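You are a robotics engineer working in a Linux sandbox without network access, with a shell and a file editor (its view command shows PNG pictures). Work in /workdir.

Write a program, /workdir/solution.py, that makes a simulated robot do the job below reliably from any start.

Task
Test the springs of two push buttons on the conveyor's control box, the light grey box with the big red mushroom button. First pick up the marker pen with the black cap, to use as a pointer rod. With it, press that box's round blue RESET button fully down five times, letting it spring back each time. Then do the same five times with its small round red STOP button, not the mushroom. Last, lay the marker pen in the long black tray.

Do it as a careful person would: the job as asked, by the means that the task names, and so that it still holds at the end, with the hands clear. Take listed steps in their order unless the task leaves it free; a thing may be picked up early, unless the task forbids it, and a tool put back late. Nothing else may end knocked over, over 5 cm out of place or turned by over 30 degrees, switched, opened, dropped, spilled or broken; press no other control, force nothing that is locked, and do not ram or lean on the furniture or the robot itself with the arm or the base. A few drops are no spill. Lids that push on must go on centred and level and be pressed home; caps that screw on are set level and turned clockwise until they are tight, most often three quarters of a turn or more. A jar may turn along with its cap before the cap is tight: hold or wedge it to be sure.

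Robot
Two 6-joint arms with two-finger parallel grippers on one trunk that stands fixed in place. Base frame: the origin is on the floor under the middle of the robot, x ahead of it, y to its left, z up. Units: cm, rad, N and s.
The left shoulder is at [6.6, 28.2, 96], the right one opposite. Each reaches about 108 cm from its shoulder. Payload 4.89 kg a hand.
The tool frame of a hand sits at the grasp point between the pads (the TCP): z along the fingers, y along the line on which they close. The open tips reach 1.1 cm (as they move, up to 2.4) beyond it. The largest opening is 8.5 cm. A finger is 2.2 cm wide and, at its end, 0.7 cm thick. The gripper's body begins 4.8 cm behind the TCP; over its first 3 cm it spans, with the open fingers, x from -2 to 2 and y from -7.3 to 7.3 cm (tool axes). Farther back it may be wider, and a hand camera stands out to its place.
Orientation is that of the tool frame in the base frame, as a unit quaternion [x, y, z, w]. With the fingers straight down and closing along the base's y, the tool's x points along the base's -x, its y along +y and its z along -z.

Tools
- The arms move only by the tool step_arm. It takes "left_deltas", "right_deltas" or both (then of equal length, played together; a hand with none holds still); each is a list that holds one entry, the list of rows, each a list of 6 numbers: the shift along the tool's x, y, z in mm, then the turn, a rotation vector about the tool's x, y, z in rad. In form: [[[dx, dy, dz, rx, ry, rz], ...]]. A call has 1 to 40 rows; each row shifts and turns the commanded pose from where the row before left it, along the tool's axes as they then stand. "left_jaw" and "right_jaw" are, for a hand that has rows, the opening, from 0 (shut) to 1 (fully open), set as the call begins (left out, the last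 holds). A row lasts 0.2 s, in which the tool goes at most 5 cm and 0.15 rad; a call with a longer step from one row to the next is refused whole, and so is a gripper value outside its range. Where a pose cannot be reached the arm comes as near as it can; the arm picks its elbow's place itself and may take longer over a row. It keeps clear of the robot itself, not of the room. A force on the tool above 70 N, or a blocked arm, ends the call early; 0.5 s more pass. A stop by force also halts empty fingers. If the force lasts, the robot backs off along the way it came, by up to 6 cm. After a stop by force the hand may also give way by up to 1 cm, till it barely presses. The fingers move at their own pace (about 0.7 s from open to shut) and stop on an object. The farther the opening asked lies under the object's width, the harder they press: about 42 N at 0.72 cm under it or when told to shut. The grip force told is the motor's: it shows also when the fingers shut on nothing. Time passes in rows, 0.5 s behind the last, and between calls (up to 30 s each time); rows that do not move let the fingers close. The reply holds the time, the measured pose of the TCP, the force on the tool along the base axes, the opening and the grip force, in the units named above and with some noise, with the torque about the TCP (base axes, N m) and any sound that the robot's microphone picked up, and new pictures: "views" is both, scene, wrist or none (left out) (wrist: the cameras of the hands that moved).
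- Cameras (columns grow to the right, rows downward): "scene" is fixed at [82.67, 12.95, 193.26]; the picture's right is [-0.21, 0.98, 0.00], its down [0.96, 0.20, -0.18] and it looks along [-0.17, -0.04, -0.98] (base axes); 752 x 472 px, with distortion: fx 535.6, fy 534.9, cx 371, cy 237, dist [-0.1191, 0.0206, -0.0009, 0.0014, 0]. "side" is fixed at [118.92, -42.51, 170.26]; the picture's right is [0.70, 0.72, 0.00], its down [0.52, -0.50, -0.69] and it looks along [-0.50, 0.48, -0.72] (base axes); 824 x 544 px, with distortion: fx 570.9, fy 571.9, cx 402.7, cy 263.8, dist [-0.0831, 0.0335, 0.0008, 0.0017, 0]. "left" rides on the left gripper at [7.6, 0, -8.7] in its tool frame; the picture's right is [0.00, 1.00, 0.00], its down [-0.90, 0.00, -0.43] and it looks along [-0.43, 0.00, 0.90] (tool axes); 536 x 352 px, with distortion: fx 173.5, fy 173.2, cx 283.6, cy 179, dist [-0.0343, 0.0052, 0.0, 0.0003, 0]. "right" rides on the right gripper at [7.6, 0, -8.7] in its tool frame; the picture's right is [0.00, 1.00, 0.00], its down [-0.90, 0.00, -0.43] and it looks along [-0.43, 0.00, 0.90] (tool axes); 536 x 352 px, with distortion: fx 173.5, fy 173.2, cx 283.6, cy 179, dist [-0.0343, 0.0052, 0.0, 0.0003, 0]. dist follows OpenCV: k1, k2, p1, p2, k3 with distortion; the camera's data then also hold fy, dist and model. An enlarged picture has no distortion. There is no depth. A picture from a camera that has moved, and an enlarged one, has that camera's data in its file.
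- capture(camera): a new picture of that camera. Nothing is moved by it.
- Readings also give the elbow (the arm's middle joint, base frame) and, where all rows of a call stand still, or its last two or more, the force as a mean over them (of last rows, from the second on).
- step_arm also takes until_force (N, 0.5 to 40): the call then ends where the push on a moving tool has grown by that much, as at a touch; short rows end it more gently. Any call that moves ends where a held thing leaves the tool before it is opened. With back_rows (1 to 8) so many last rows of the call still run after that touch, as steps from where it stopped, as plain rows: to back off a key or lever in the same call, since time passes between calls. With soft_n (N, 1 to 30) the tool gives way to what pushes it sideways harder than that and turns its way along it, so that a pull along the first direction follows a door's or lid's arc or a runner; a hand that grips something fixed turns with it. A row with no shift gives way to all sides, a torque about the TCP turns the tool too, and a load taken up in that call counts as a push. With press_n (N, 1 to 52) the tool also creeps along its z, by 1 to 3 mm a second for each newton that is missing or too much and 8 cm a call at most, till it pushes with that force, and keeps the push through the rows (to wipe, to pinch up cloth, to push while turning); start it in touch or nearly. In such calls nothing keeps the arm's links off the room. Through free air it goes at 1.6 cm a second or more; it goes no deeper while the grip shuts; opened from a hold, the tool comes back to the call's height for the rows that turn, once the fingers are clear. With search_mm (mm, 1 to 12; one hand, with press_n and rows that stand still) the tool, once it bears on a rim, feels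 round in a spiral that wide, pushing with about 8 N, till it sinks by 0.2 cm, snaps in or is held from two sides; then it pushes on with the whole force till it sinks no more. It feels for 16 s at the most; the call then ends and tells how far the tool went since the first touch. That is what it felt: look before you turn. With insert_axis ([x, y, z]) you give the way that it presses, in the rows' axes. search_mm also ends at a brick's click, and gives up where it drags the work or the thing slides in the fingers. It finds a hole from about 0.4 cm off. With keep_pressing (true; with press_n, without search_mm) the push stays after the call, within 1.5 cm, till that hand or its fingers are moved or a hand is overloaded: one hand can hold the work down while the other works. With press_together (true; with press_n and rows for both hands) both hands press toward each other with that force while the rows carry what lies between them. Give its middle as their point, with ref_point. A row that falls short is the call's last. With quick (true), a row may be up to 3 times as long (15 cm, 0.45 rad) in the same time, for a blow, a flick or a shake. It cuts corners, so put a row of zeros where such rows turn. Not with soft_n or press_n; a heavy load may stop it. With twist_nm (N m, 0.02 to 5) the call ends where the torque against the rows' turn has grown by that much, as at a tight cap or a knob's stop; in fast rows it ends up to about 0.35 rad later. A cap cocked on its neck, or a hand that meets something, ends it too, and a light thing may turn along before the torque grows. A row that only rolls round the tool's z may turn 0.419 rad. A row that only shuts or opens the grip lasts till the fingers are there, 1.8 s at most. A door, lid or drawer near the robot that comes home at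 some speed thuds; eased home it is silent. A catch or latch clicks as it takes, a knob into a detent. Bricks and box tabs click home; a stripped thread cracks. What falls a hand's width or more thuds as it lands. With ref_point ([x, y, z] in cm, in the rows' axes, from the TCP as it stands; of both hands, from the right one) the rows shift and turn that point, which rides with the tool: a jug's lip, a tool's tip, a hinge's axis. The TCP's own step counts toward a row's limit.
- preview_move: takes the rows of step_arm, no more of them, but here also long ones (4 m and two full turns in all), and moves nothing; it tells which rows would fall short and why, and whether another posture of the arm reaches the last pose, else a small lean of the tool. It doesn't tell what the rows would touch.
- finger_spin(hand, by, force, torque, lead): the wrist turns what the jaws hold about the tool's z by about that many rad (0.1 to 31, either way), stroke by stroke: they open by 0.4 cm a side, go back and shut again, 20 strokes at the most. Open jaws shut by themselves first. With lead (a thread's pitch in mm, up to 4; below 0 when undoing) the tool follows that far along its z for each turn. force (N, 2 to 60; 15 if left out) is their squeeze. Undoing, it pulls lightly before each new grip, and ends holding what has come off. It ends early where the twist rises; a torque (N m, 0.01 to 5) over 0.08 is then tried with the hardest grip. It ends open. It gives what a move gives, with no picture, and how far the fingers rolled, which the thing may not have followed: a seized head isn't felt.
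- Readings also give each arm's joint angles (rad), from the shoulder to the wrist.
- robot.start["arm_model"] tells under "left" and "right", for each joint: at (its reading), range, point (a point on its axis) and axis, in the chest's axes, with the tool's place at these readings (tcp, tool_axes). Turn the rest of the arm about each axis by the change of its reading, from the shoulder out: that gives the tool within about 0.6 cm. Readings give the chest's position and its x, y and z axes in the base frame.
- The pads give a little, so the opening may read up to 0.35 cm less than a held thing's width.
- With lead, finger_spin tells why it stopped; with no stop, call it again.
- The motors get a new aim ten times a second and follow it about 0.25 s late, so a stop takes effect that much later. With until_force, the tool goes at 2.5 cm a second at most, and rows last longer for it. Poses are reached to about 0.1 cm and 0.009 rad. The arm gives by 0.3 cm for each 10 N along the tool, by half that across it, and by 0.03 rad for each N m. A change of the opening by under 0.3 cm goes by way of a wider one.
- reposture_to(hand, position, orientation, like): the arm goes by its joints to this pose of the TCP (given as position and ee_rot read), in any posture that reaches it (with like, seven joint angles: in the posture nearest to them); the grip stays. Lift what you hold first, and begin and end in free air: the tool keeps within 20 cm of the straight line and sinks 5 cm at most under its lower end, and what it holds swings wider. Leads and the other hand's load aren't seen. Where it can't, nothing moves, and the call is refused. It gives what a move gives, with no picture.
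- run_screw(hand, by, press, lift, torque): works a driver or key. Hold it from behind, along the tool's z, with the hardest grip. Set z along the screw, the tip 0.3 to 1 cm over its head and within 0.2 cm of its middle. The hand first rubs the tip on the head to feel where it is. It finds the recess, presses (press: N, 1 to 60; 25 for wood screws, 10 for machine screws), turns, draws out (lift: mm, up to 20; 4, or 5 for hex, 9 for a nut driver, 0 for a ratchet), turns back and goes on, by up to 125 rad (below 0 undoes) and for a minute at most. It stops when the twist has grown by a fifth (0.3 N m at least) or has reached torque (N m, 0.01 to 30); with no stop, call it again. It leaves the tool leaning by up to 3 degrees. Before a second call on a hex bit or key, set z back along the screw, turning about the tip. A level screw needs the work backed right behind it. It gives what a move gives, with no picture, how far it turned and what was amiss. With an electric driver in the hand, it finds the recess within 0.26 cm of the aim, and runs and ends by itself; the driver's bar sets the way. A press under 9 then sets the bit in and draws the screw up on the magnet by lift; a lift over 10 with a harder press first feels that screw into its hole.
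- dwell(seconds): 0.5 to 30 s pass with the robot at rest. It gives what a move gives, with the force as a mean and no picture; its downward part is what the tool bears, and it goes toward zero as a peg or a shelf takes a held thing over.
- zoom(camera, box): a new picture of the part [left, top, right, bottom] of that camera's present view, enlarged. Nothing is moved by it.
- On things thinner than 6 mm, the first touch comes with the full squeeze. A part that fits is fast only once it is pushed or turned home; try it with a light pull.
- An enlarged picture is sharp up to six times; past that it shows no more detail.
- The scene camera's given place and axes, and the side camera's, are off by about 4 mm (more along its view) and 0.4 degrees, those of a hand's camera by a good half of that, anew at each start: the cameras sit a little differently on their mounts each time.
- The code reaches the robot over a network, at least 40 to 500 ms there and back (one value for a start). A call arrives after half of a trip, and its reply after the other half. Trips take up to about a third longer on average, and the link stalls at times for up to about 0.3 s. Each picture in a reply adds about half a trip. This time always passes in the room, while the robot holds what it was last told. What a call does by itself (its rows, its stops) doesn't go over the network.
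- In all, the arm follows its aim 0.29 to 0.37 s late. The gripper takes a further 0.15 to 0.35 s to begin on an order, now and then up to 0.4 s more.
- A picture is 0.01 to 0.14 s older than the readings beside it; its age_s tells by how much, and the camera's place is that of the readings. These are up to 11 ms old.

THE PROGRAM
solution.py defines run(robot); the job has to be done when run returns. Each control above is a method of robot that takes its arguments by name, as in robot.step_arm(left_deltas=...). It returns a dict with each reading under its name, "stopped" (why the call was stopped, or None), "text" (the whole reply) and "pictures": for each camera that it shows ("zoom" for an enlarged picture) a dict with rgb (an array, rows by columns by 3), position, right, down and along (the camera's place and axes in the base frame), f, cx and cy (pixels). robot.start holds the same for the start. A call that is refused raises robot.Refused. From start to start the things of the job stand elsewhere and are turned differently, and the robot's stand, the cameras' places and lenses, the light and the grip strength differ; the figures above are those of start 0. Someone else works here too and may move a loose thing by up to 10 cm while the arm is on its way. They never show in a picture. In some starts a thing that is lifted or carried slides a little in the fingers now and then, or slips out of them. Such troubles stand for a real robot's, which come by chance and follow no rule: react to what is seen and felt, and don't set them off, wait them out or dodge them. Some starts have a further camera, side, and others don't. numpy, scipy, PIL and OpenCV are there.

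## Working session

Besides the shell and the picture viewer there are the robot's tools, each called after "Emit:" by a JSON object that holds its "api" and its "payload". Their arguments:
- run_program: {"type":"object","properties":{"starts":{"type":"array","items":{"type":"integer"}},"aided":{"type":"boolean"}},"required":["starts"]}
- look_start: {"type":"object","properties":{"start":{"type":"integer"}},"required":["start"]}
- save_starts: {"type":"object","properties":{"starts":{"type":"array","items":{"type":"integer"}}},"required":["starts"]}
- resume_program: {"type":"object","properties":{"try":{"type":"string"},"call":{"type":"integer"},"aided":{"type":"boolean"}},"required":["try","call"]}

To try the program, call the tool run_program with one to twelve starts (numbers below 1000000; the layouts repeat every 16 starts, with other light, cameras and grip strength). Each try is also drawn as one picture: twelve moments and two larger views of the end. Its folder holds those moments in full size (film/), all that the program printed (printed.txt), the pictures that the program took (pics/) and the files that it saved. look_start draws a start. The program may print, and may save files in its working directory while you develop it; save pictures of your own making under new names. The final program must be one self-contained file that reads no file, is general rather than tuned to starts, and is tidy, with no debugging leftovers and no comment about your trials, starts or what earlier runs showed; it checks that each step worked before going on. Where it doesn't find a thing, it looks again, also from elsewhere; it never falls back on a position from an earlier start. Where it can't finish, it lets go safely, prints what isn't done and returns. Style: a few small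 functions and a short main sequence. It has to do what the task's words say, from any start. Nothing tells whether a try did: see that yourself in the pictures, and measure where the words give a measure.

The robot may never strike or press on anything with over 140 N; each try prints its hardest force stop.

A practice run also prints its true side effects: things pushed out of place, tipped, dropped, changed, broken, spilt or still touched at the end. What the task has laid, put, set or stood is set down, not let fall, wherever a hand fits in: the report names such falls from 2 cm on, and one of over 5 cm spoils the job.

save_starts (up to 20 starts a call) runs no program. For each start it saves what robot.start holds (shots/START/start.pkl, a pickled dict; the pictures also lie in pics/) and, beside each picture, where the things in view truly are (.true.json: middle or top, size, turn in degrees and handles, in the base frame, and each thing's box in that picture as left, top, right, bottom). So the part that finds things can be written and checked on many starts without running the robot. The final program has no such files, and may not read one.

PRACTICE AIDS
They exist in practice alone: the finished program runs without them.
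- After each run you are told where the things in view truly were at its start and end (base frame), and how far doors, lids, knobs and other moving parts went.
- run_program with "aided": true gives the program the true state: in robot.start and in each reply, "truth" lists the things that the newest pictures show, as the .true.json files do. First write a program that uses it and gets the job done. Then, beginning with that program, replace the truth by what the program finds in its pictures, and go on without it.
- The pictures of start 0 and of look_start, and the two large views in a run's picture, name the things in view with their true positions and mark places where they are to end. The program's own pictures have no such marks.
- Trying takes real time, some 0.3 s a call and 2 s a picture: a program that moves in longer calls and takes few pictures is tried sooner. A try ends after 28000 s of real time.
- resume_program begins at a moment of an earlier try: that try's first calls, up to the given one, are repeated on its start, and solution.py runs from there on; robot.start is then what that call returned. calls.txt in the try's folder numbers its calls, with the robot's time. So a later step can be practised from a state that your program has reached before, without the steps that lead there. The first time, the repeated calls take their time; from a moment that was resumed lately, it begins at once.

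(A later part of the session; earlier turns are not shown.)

View /workdir/pics/m0.png

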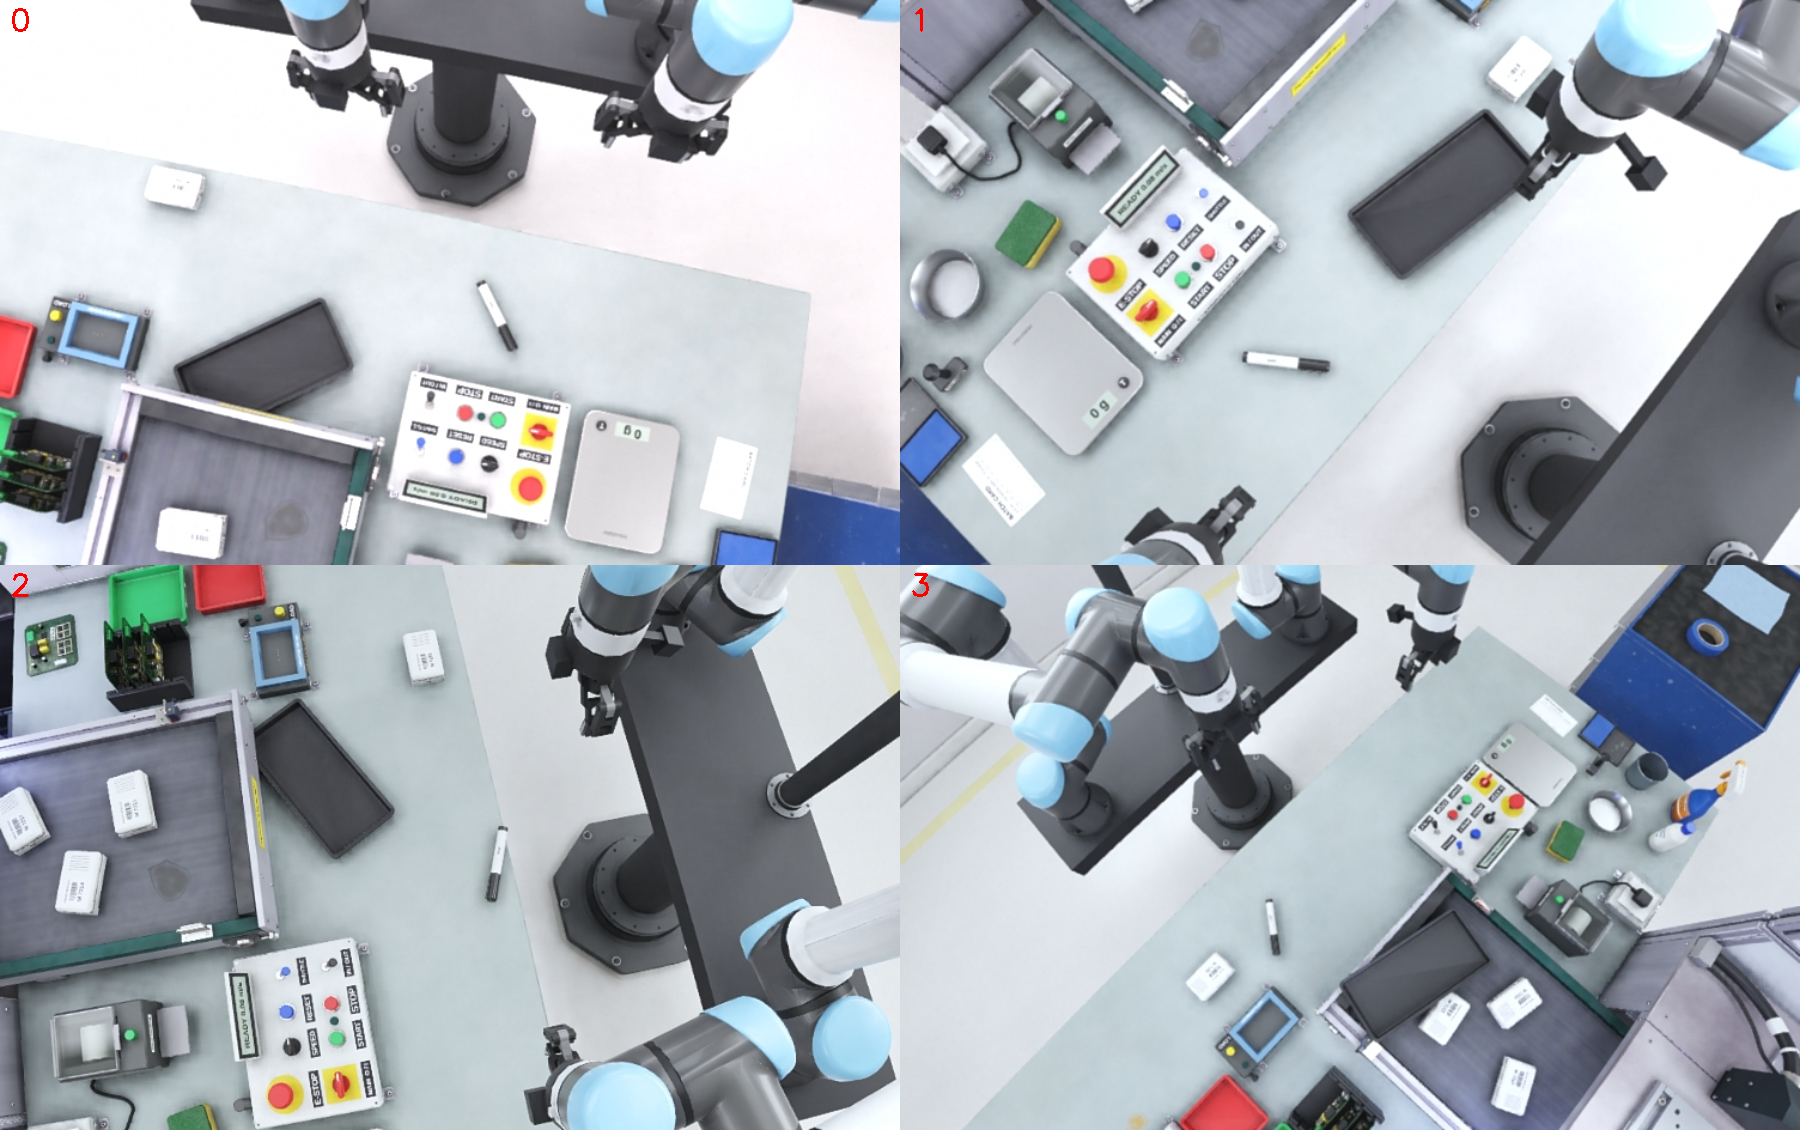

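View /workdir/pics/m1.png

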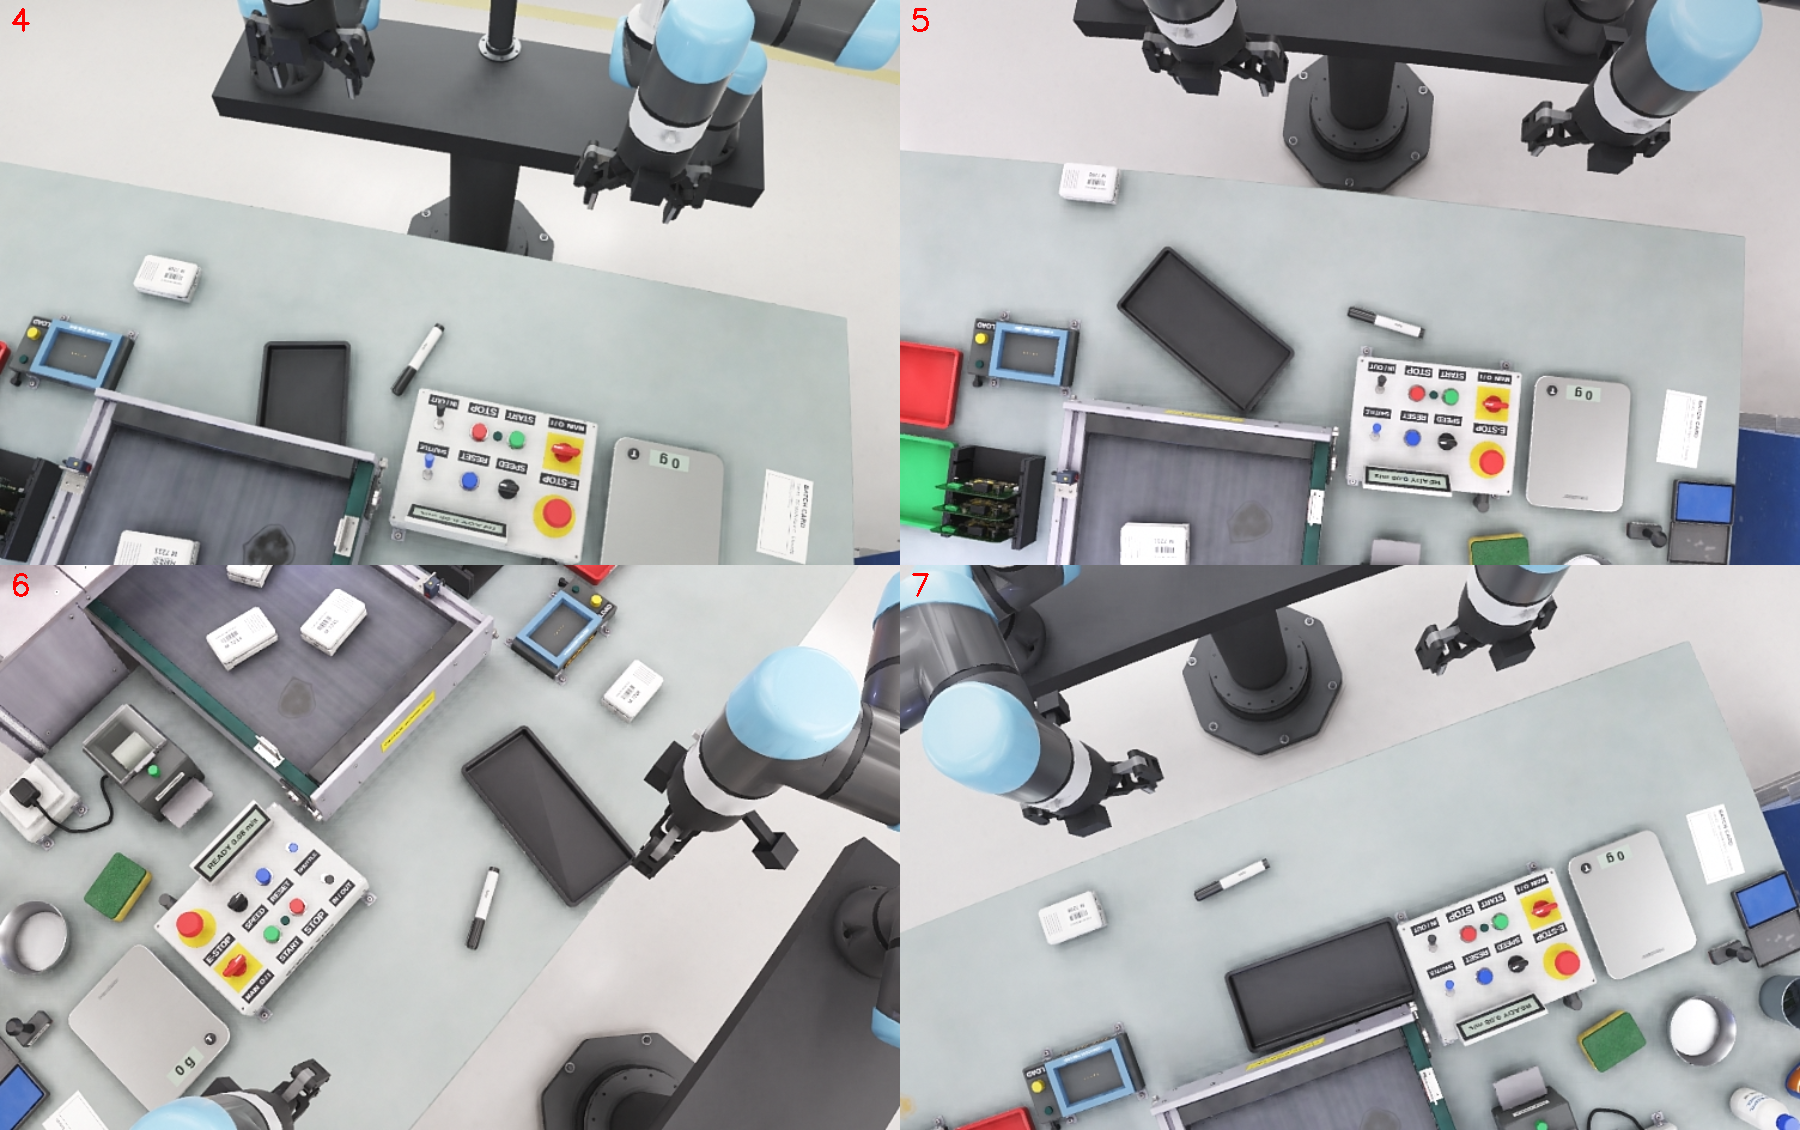

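View /workdir/pics/m2.png

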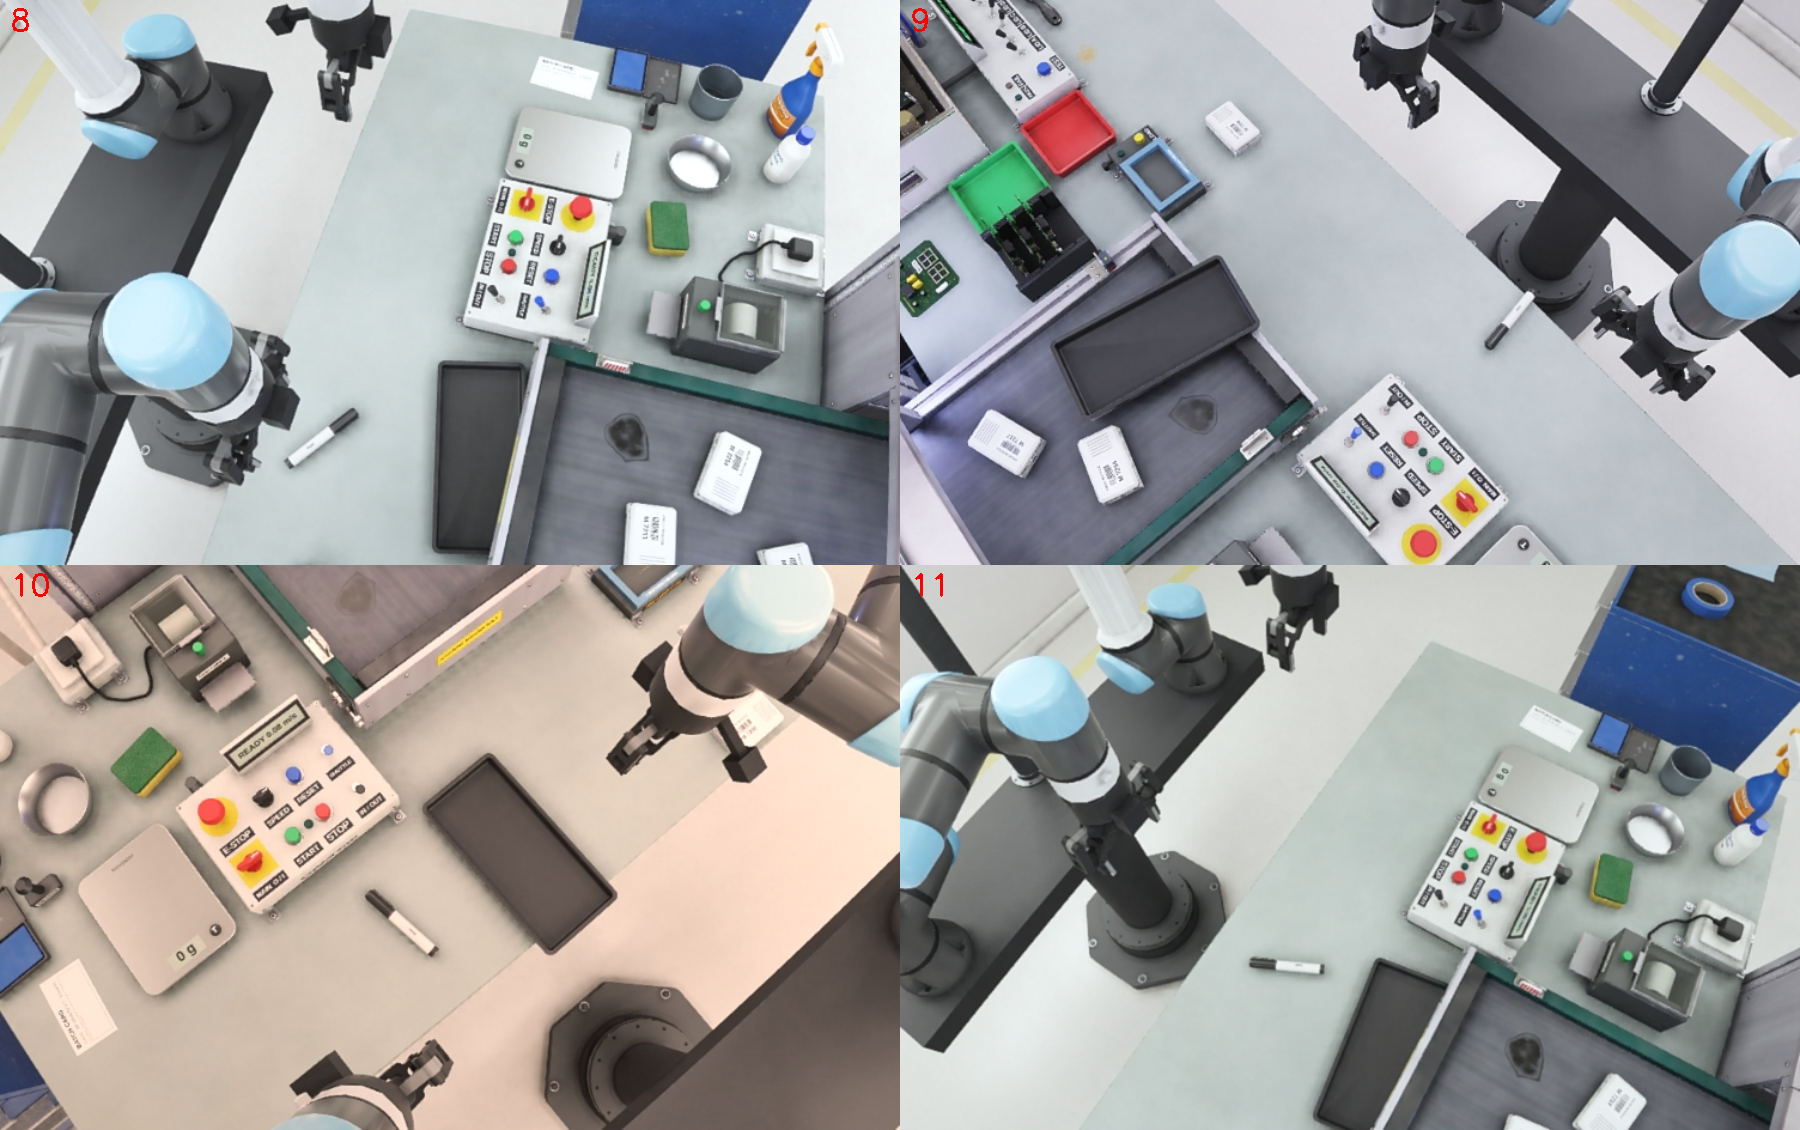

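View /workdir/pics/m3.png

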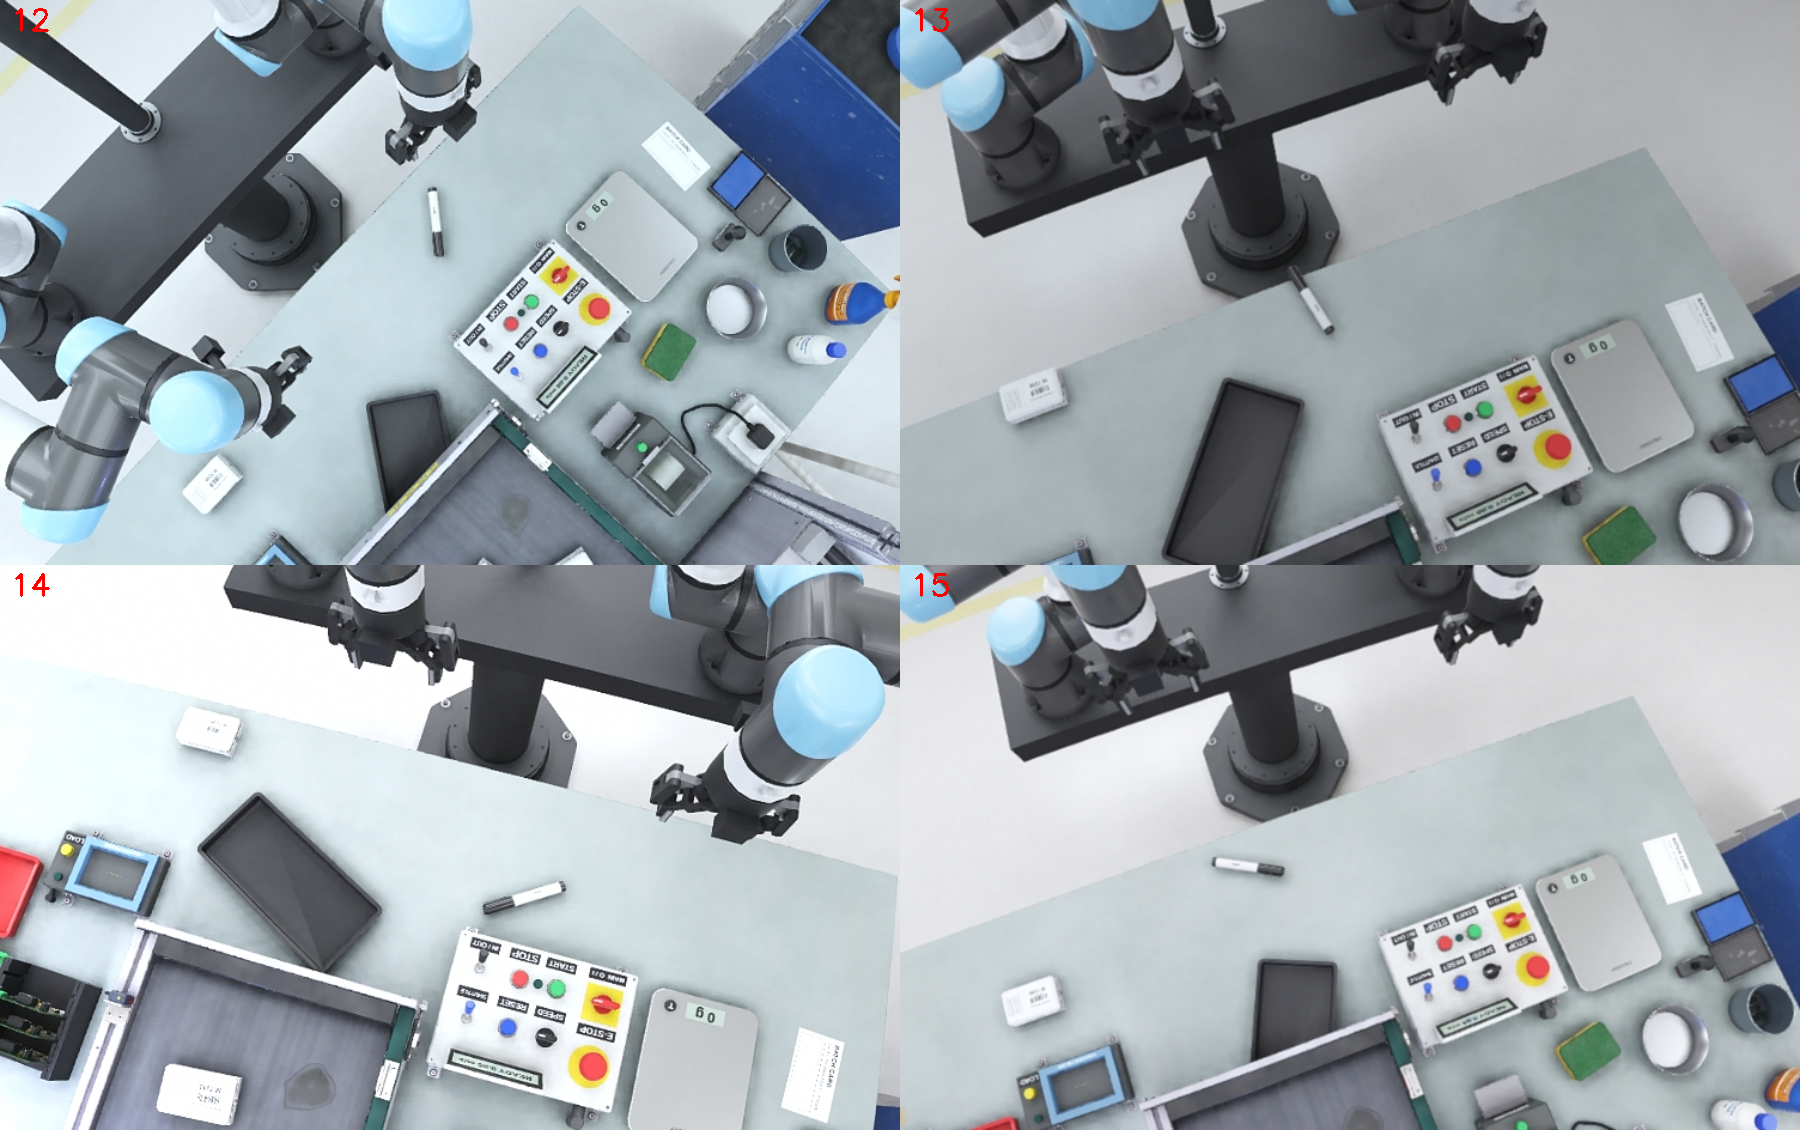

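```bash
cd /workdir; mkdir -p dev; cat > dev/base.py <<'E'
import numpy as np, pickle, cv2
from scipy.spatial.transform import Rotation as Rot
def pose(r,h): return np.array(r[h+'_position'],float), Rot.from_quat(r[h+'_ee_rot']).as_matrix()
def go(robot,r,h,p1,R1,**kw):
    p0,R0=pose(r,h); p1=np.array(p1,float)
    w=Rot.from_matrix(R0.T@R1).as_rotvec()
    n=int(max(np.linalg.norm(p1-p0)/4,np.linalg.norm(w)/0.13))+1
    rows=[];R=R0
    for i in range(n):
        rows.append([*(R.T@(p1-p0)/n*10),*(w/n)]); R=R@Rot.from_rotvec(w/n).as_matrix()
    return robot.step_arm(**{h+'_deltas':[[list(map(float,x)) for x in rows]]},**kw)
DOWN=np.diag([-1.,1,-1])
def Ry(a): return Rot.from_euler('y',a,degrees=True).as_matrix()
def Rz(a): return Rot.from_euler('z',a,degrees=True).as_matrix()
def Rx(a): return Rot.from_euler('x',a,degrees=True).as_matrix()
def proj(c,P):
    d=np.array(P,float)-c['position']; v=np.stack([d@c['right'],d@c['down'],d@c['along']],-1)
    x=v[...,0]/v[...,2];y=v[...,1]/v[...,2]
    k=c.get('dist');
    if k is not None:
        r2=x*x+y*y; s=1+k[0]*r2+k[1]*r2*r2
        x,y=x*s+2*k[2]*x*y+k[3]*(r2+2*x*x),y*s+k[2]*(r2+2*y*y)+2*k[3]*x*y
    return np.stack([c['f']*x+c['cx'],c.get('fy',c['f'])*y+c['cy']],-1)
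def zoom_at(robot,cam,c,P,half):
    u,v=proj(c,P); H,W=c['rgb'].shape[:2]
    b=[int(max(0,u-half)),int(max(0,v-half*H/W)),int(min(W,u+half)),int(min(H,v+half*H/W))]
    z=robot.zoom(camera=cam,box=b)
    p=z['pictures']['zoom']
    print('zoom',cam,b,{k:(v.shape if k=='rgb' else v) for k,v in p.items()})
    return p
E
cat dev/base.py > solution.py; cat >> solution.py <<'E'
def run(robot):
    r=robot.start; S={}
    P=r['pictures']
    print([m for m in dir(robot) if not m.startswith('_')])
    S['s_box']=zoom_at(robot,'scene',P['scene'],[86,20,87],90)
    S['side_box']=zoom_at(robot,'side',P['side'],[86,20,87],90)
    S['side_hand']=zoom_at(robot,'side',P['side'],np.array(r['right_position'])+[0,0,10],130)
    # right hand looks at left hand from the side
    r=go(robot,r,'left',[55,25,110],DOWN)
    print(r['text'])
    r=go(robot,r,'right',[55,-10,118],Rx(90)@Rz(90)@DOWN@np.eye(3),views='wrist')
    print(r['text'])
    c=r['pictures']['right']; S['r_side']=c
    S['r_side_z']=zoom_at(robot,'right',c,[55,25,118],130)
    r=go(robot,r,'right',[45,-35,115],DOWN)
    r=go(robot,r,'left',[66,18,92],Ry(25)@DOWN,views='wrist')
    c=r['pictures']['left']; S['pen']=c
    S['pen_z']=zoom_at(robot,'left',c,[66.4,18.2,81],90)
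    r=go(robot,r,'left',[70,18,104],DOWN)
    r=go(robot,r,'left',[80,16,97],Ry(-45)@DOWN,views='wrist')
    c=r['pictures']['left']; S['box']=c
    S['box_z']=zoom_at(robot,'left',c,[87,16,87],90)
    S['box_z2']=zoom_at(robot,'left',c,[84,16,87],40)
    r=go(robot,r,'left',[65,16,105],Ry(-45)@DOWN)
    r=go(robot,r,'left',[62,-8,100],Rz(-30)@Ry(-35)@DOWN,views='wrist')
    c=r['pictures']['left']; S['conv']=c
    S['conv_z']=zoom_at(robot,'left',c,[88,-15,87],200)
    pv=robot.preview_move(left_deltas=[[[0,0,300,0,0,0],[0,0,300,0,0,0]]])
    print(pv)
    print(r.keys())
    pickle.dump(S,open('S.pkl','wb'))
E
```

```text
(no output)
```

Emit:
{"api": "run_program", "payload": {"starts": [0], "aided": true}}

```text
start 0: the program ran to its end; ended at 24 s after 17 calls; force stops 0; side effects: none; picture: runs/002_start0/film.png
truly, at the start (base frame, cm): marker pen middle [66.4, 18.2, 80.9], turned 38.0 degrees; reset button middle [91.2, 16.0, 86.8], slid to -0.0 (shut 0.0, open 0.4); belt stop button middle [84.0, 16.0, 86.8], slid to -0.0 (shut 0.0, open 0.4); black parts tray top [84.0, -19.9, 80.4], turned 127.0 degrees
truly, at the end (base frame, cm): marker pen middle [66.4, 18.2, 80.9], turned 38.0 degrees; reset button middle [91.2, 16.0, 86.8], slid to -0.0 (shut 0.0, open 0.4); belt stop button middle [84.0, 16.0, 86.8], slid to -0.0 (shut 0.0, open 0.4); black parts tray top [84.0, -19.9, 80.4], turned 127.0 degrees; belt direction switch middle [82.8, 10.0, 88.6], turned to -25.0 degrees (shut -25.0, open 25.0); parts tray middle [84.0, -19.9, 81.1], turned 127.0 degrees; shuttle switch middle [90.3, 10.0, 88.6], turned to -25.0 degrees (shut -25.0, open 25.0); radio module middle [55.4, -45.0, 81.5], turned -90.0 degrees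; belt start button middle [84.0, 21.5, 86.8], slid to -0.0 (shut 0.0, open 0.4); belt speed dial middle [91.2, 21.5, 87.2], turned to 90.0 degrees (shut 0.0, open 180.0); main switch middle [84.5, 28.5, 87.4], turned to 90.0 degrees (shut 0.0, open 90.0)
truly, parts that move: reset button slides from 0 (shut) to 4 (open) mm: -0 at the start, -0 to -0 on the way, -0 at the end; belt stop button slides from 0 (shut) to 4 (open) mm: -0 at the start, -0 to -0 on the way, -0 at the end; main switch turns from 0 (shut) to 90 (open) degrees: 90 at the start, 90 to 90 on the way, 90 at the end; belt start button slides from 0 (shut) to 4 (open) mm: -0 at the start, -0 to -0 on the way, -0 at the end; belt direction switch turns from -25 (shut) to 25 (open) degrees: -25 at the start, -25 to -25 on the way, -25 at the end; kitchen scale tare button slides from 0 (shut) to 2 (open) mm: -0 at the start, -0 to -0 on the way, -0 at the end; belt speed dial turns from 0 (shut) to 180 (open) degrees: 90 at the start, 90 to 90 on the way, 90 at the end; shuttle switch turns from -25 (shut) to 25 (open) degrees: -25 at the start, -25 to -25 on the way, -25 at the end
es the last pose from here)', 'left hand would fall short': 'row 2 (row 2: joint 3 at its end (1 is at the shoulder); short by 12.4 cm and 0.0 rad; no clear posture reaches the last pose from here)', 'truth': [{'name': 'marker pen', 'centre': [66.4, 18.2, 80.9], 'size': [13.5, 2.0, 1.8], 'yaw': 38.0, 'tilt': 0, 'foot_top_z': [80.0, 81.8]}, {'name': 'reset button', 'centre': [91.2, 16.0, 86.8], 'handles': [[91.2, 16.0, 87.4]], 'moves': 'slides', 'axis': [0.0, 0.0, -1.0], 'now': -0.0, 'shut_open': [0.0, 0.4]}, {'name': 'belt stop button', 'centre': [84.0, 16.0, 86.8], 'handles': [[84.0, 16.0, 87.4]], 'moves': 'slides', 'axis':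 [0.0, 0.0, -1.0], 'now': -0.0, 'shut_open': [0.0, 0.4]}, {'name': 'black parts tray', 'top': [84.0, -19.9, 80.4], 'size': [28.0, 12.5], 'yaw': 127.0}, {'name': 'belt direction switch', 'centre': [82.8, 10.0, 88.6], 'handles': [[82.6, 10.0, 89.1]], 'moves': 'turns', 'axis': [0.0, 1.0, 0.0], 'pivot': [84.0, 10.0, 86.0], 'now': -25.0, 'shut_open': [-25.0, 25.0]}, {'name': 'parts tray', 'centre': [84.0, -19.9, 81.1], 'size': [29.0, 13.5, 2.2], 'yaw': 127.0, 'tilt': 0, 'foot_top_z': [80.0, 82.2]}, {'name': 'shuttle switch', 'centre': [90.3, 10.0, 88.6], 'handles': [[90.1, 10.0, 89.1]], 'moves': 'turns', 'axis': [0.0, 1.0, 0.0], 'pivot': [91.5, 10.0, 86.0], 'now': -25.0, 'shut_open': [-25.0, 25.0]}, {'name': 'radio module', 'centre': [55.4, -45.0, 81.5], 'size': [10.0, 6.2, 3.0], 'yaw': -90.0, 'tilt': 0, 'foot_top_z': [80.0, 83.0]}, {'name': 'belt start button', 'centre': [84.0, 21.5, 86.8], 'handles': [[84.0, 21.5, 87.4]], 'moves': 'slides', 'axis': [0.0, 0.0, -1.0], 'now': -0.0, 'shut_open': [0.0, 0.4]}, {'name': 'belt speed dial', 'centre': [91.2, 21.5, 87.2], 'handles': [[91.2, 21.5, 88.0]], 'moves': 'turns', 'axis': [0.0, 0.0, -1.0], 'pivot': [91.2, 21.5, 86.0], 'now': 90.0, 'shut_open': [0.0, 180.0]}, {'name': 'main switch', 'centre': [84.5, 28.5, 87.4], 'handles': [[84.5, 28.5, 88.1]], 'moves': 'turns', 'axis': [0.0, 0.0, -1.0], 'pivot': [84.5, 28.5, 86.1], 'now': 90.0, 'shut_open': [0.0, 90.0]}], 'pictures': {}}
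dict_keys(['stopped', 'text', 'clock', 'left_position', 'left_ee_rot', 'left_force', 'left_moment', 'left_gripper_width', 'left_finger_force', 'left_joint angles', 'left_elbow', 'right_position', 'right_ee_rot', 'right_force', 'right_moment', 'right_gripper_width', 'right_finger_force', 'right_joint angles', 'right_elbow', "left joints allow a turn about the tool's z of", 'chest position', 'chest axes', 'truth', 'pictures'])
```

```bash
cd /workdir; ls runs/002_start0 runs/002_start0/pics; cat runs/002_start0/calls.txt; cut -c1-700 runs/002_start0/printed.txt
```

```text
runs/002_start0:
S.pkl
calls.txt
film
film.png
pics
printed.txt
solution.py

runs/002_start0/pics:
000_left.json
000_left.png
000_right.json
000_right.png
000_scene.json
000_scene.png
000_side.json
000_side.png
001_zoom.json
001_zoom.png
002_zoom.json
002_zoom.png
003_zoom.json
003_zoom.png
005_right.json
005_right.png
007_zoom.json
007_zoom.png
009_left.json
009_left.png
011_zoom.json
011_zoom.png
013_left.json
013_left.png
014_zoom.json
014_zoom.png
015_zoom.json
015_zoom.png
018_left.json
018_left.png
019_zoom.json
019_zoom.png
1 0.2 s zoom
2 0.5 s zoom
3 0.8 s zoom
4 2.6 s step_arm
5 7.1 s step_arm
6 7.4 s zoom
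7 11.8 s step_arm
8 13.8 s step_arm
9 14.1 s zoom
10 15.9 s step_arm
11 18.1 s step_arm
12 18.4 s zoom
13 18.7 s zoom
14 20.7 s step_arm
15 22.9 s step_arm
16 23.2 s zoom
17 23.5 s preview_move
['Refused', 'start']
zoom scene [312, 300, 492, 413] {'position': array([ 82.67,  12.95, 193.26]), 'right': array([-0.2069,  0.9784,  0.    ]), 'down': array([ 0.9629,  0.2037, -0.1769]), 'along': array([-0.173 , -0.0366, -0.9842]), 'f': 2168.0, 'cx': 248.0, 'cy': -255.9, 'age_s': 0.051, 'rgb': (472, 752, 3)}
zoom side [429, 255, 609, 374] {'position': array([118.92, -42.51, 170.26]), 'right': array([0.6966, 0.7175, 0.    ]), 'down': array([ 0.5161, -0.5011, -0.6946]), 'along': array([-0.4983,  0.4839, -0.7194]), 'f': 2579.1, 'cx': -118.8, 'cy': 40.2, 'age_s': 0.038, 'rgb': (543, 824, 3)}
zoom side [106, 31, 366, 202] {'position': array([118.92, -42.51, 170.26]), 'right': array([0.6966, 0.7175, 0.    ]), 'down': array([ 0.5161, -0.5011, -0.6946]), 'along': array([-0.4983,  0.4839, -0.7194]), 'f': 1731.8, 'cx': 934.3, 'cy': 730.4, 'age_s': 0.025, 'rgb': (543, 824, 3)}
clock: 2.6
left_position: [54.94, 25.21, 110.08]
left_ee_rot: [0.0, 1.0, 0.001, -0.001]
left_force: [0.3, 0.5, -0.6]
left_moment: [0.0, 0.0, 0.01]
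left_gripper_width: 8.53
left_finger_force: 0.1
left_joint angles: [0.07, 0.024, 0.0, 1.653, 1.676, 1.573, 0.07]
left_elbow: [6.8, 41.24, 138.43]
right_position: [46.78, -7.95, 113.92]
right_ee_rot: [0.0, 1.0, 0.0, 0.0]
right_force: [-0.1, -1.2, 0.0]
right_moment: [-0.04, 0.0, -0.04]
right_gripper_width: 8.55
right_finger_force: 0.1
right_joint angles: [0.442, 0.051, 0.0, 1.529, 1.58, 1.571, 0.442]
right_elbow: [7.94, -40.4, 138.17]
left joints allow a turn about the tool's z of: [3.142, -2.967]
chest position: [0.01, -0.01, 96.0]
chest axes: [[1.0, -0.0001, -0.0001], [0.0001, 1.0, 0.0], [0.0001, 0.0, 1.0]]
clock: 7.1
left_position: [54.95, 25.24, 110.1]
left_ee_rot: [0.0, 1.0, 0.0, 0.0]
left_force: [-0.4, -0.5, 0.2]
left_moment: [-0.06, 0.0, -0.01]
left_gripper_width: 8.53
left_finger_force: 0.1
left_joint angles: [0.068, 0.023, 0.0, 1.655, 1.679, 1.571, 0.068]
left_elbow: [6.91, 41.52, 138.62]
right_position: [54.73, -9.99, 117.83]
right_ee_rot: [-0.484, 0.543, 0.484, 0.486]
right_force: [0.1, -0.8, 0.8]
right_moment: [-0.01, 0.0, 0.0]
right_gripper_width: 8.55
right_finger_force: 0.0
right_joint angles: [-0.119, 0.042, 0.0, 1.841, 1.084, 0.084, -2.316]
right_elbow: [7.85, -41.58, 138.67]
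right hand out of reach, approached as far as the arm can: row 17 (row 17: the arm can't take that pose from this posture; short by 0.3 cm and 0.105 rad)
right joints allow a turn about the tool's z of: [5.411, -0.698]
chest position: [0.01, -0.02, 96.0]
chest axes: [[1.0, 0.0, -0.0001], [0.0, 1.0, 0.0001], [0.0001, -0.0001, 1.0]]
zoom right [160, 53, 420, 224] {'position': array([ 53.75, -19.11, 110.79]), 'right': array([-0.9966,  0.06  ,  0.0557]), 'down': array([ 0.0288, -0.3794,  0.9248]), 'along': array([0.0766, 0.9233, 0.3765]), 'f': 344.5, 'cx': 254.7, 'cy': 259.3, 'age_s': 0.024, 'rgb': (351, 536, 3)}
zoom left [198, 144, 378, 262] {'position': array([ 63.07,  17.61, 103.07]), 'right': array([ 0.0014,  1.    , -0.    ]), 'down': array([ 1.    , -0.0014,  0.0085]), 'along': array([ 0.0085, -0.    , -1.    ]), 'f': 507.3, 'cx': 254.7, 'cy': 103.7, 'age_s': 0.052, 'rgb': (351, 536, 3)}
zoom left [195, 85, 375, 204] {'position': array([68.61, 15.79, 97.71]), 'right': array([-0.0034,  1.    , -0.0032]), 'down': array([0.3284, 0.0042, 0.9445]), 'along': array([ 0.9445,  0.0022, -0.3285]), 'f': 502.3, 'cx': 263.8, 'cy': 277.6, 'age_s': 0.04, 'rgb': (351, 536, 3)}
zoom left [245, 103, 325, 156] {'position': array([68.6 , 15.79, 97.71]), 'right': array([-0.0035,  1.    , -0.0032]), 'down': array([0.3284, 0.0042, 0.9446]), 'along': array([ 0.9446,  0.0022, -0.3284]), 'f': 1132.6, 'cx': 258.8, 'cy': 501.4, 'age_s': 0.03, 'rgb': (351, 536, 3)}
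zoom left [112, 66, 512, 328] {'position': array([ 52.24,  -2.22, 103.22]), 'right': array([ 0.4987,  0.8667, -0.002 ]), 'down': array([ 0.4284, -0.2444,  0.8699]), 'along': array([ 0.7535, -0.4347, -0.4933]), 'f': 219.6, 'cx': 229.1, 'cy': 151.0, 'age_s': 0.049, 'rgb': (351, 536, 3)}
{'stopped': None, 'text': 'left hand would fall short: row 2 (row 2: joint 3 at its end (1 is at the shoulder); short by 12.4 cm and 0.0 rad; no clear posture reaches the last pose from here)', 'left hand would fall short': 'row 2 (row 2: joint 3 at its end (1 is at the shoulder); short by 12.4 cm and 0.0 rad; no clear posture reaches the last pose from here)', 'truth': [{'name': 'marker pen', 'centre': [66.4, 18.2, 80.9], 'size': [13.5, 2.0, 1.8], 'yaw': 38.0, 'tilt': 0, 'foot_top_z': [80.0, 81.8]}, {'name': 'reset button', 'centre': [91.2, 16.0, 86.8], 'handles': [[91.2, 16.0, 87.4]], 'moves': 'slides', 'axis': [0.0, 0.0, -1.0], 'now': -0.0, 'shut_open': [0.0, 0.4]}, {'name': 'belt stop bu
dict_keys(['stopped', 'text', 'clock', 'left_position', 'left_ee_rot', 'left_force', 'left_moment', 'left_gripper_width', 'left_finger_force', 'left_joint angles', 'left_elbow', 'right_position', 'right_ee_rot', 'right_force', 'right_moment', 'right_gripper_width', 'right_finger_force', 'right_joint angles', 'right_elbow', "left joints allow a turn about the tool's z of", 'chest position', 'chest axes', 'truth', 'pictures'])
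```

```bash
cd /workdir; cat > dev/mont.py <<'E'
import cv2,sys,numpy as np
def mont(ims,out,cols=2,w=800,labels=None):
    t=[]
    for i,im in enumerate(ims):
        if isinstance(im,str): lab=im.split('/')[-1]; im=cv2.imread(im)
        else: lab=''
        if labels: lab=labels[i]
        im=cv2.resize(im,(w,int(im.shape[0]*w/im.shape[1])),interpolation=cv2.INTER_CUBIC if w>im.shape[1] else cv2.INTER_AREA)
        cv2.putText(im,lab,(5,18),0,0.55,(0,0,255),2); t.append(im)
    h=max(x.shape[0] for x in t)
    t=[np.pad(x,((0,h-x.shape[0]),(0,0),(0,0))) for x in t]
    while len(t)%cols: t.append(np.zeros_like(t[0]))
    cv2.imwrite(out,np.vstack([np.hstack(t[i:i+cols]) for i in range(0,len(t),cols)]))
if __name__=='__main__':
    mont(sys.argv[4:],sys.argv[1],int(sys.argv[2]),int(sys.argv[3]))
E
P=runs/002_start0/pics; python3 dev/mont.py pics/a.png 2 800 $P/001_zoom.png $P/002_zoom.png $P/003_zoom.png $P/007_zoom.png; python3 dev/mont.py pics/b.png 2 800 $P/009_left.png $P/011_zoom.png $P/014_zoom.png $P/015_zoom.png $P/018_left.png $P/019_zoom.png
```

```text
(no output)
```

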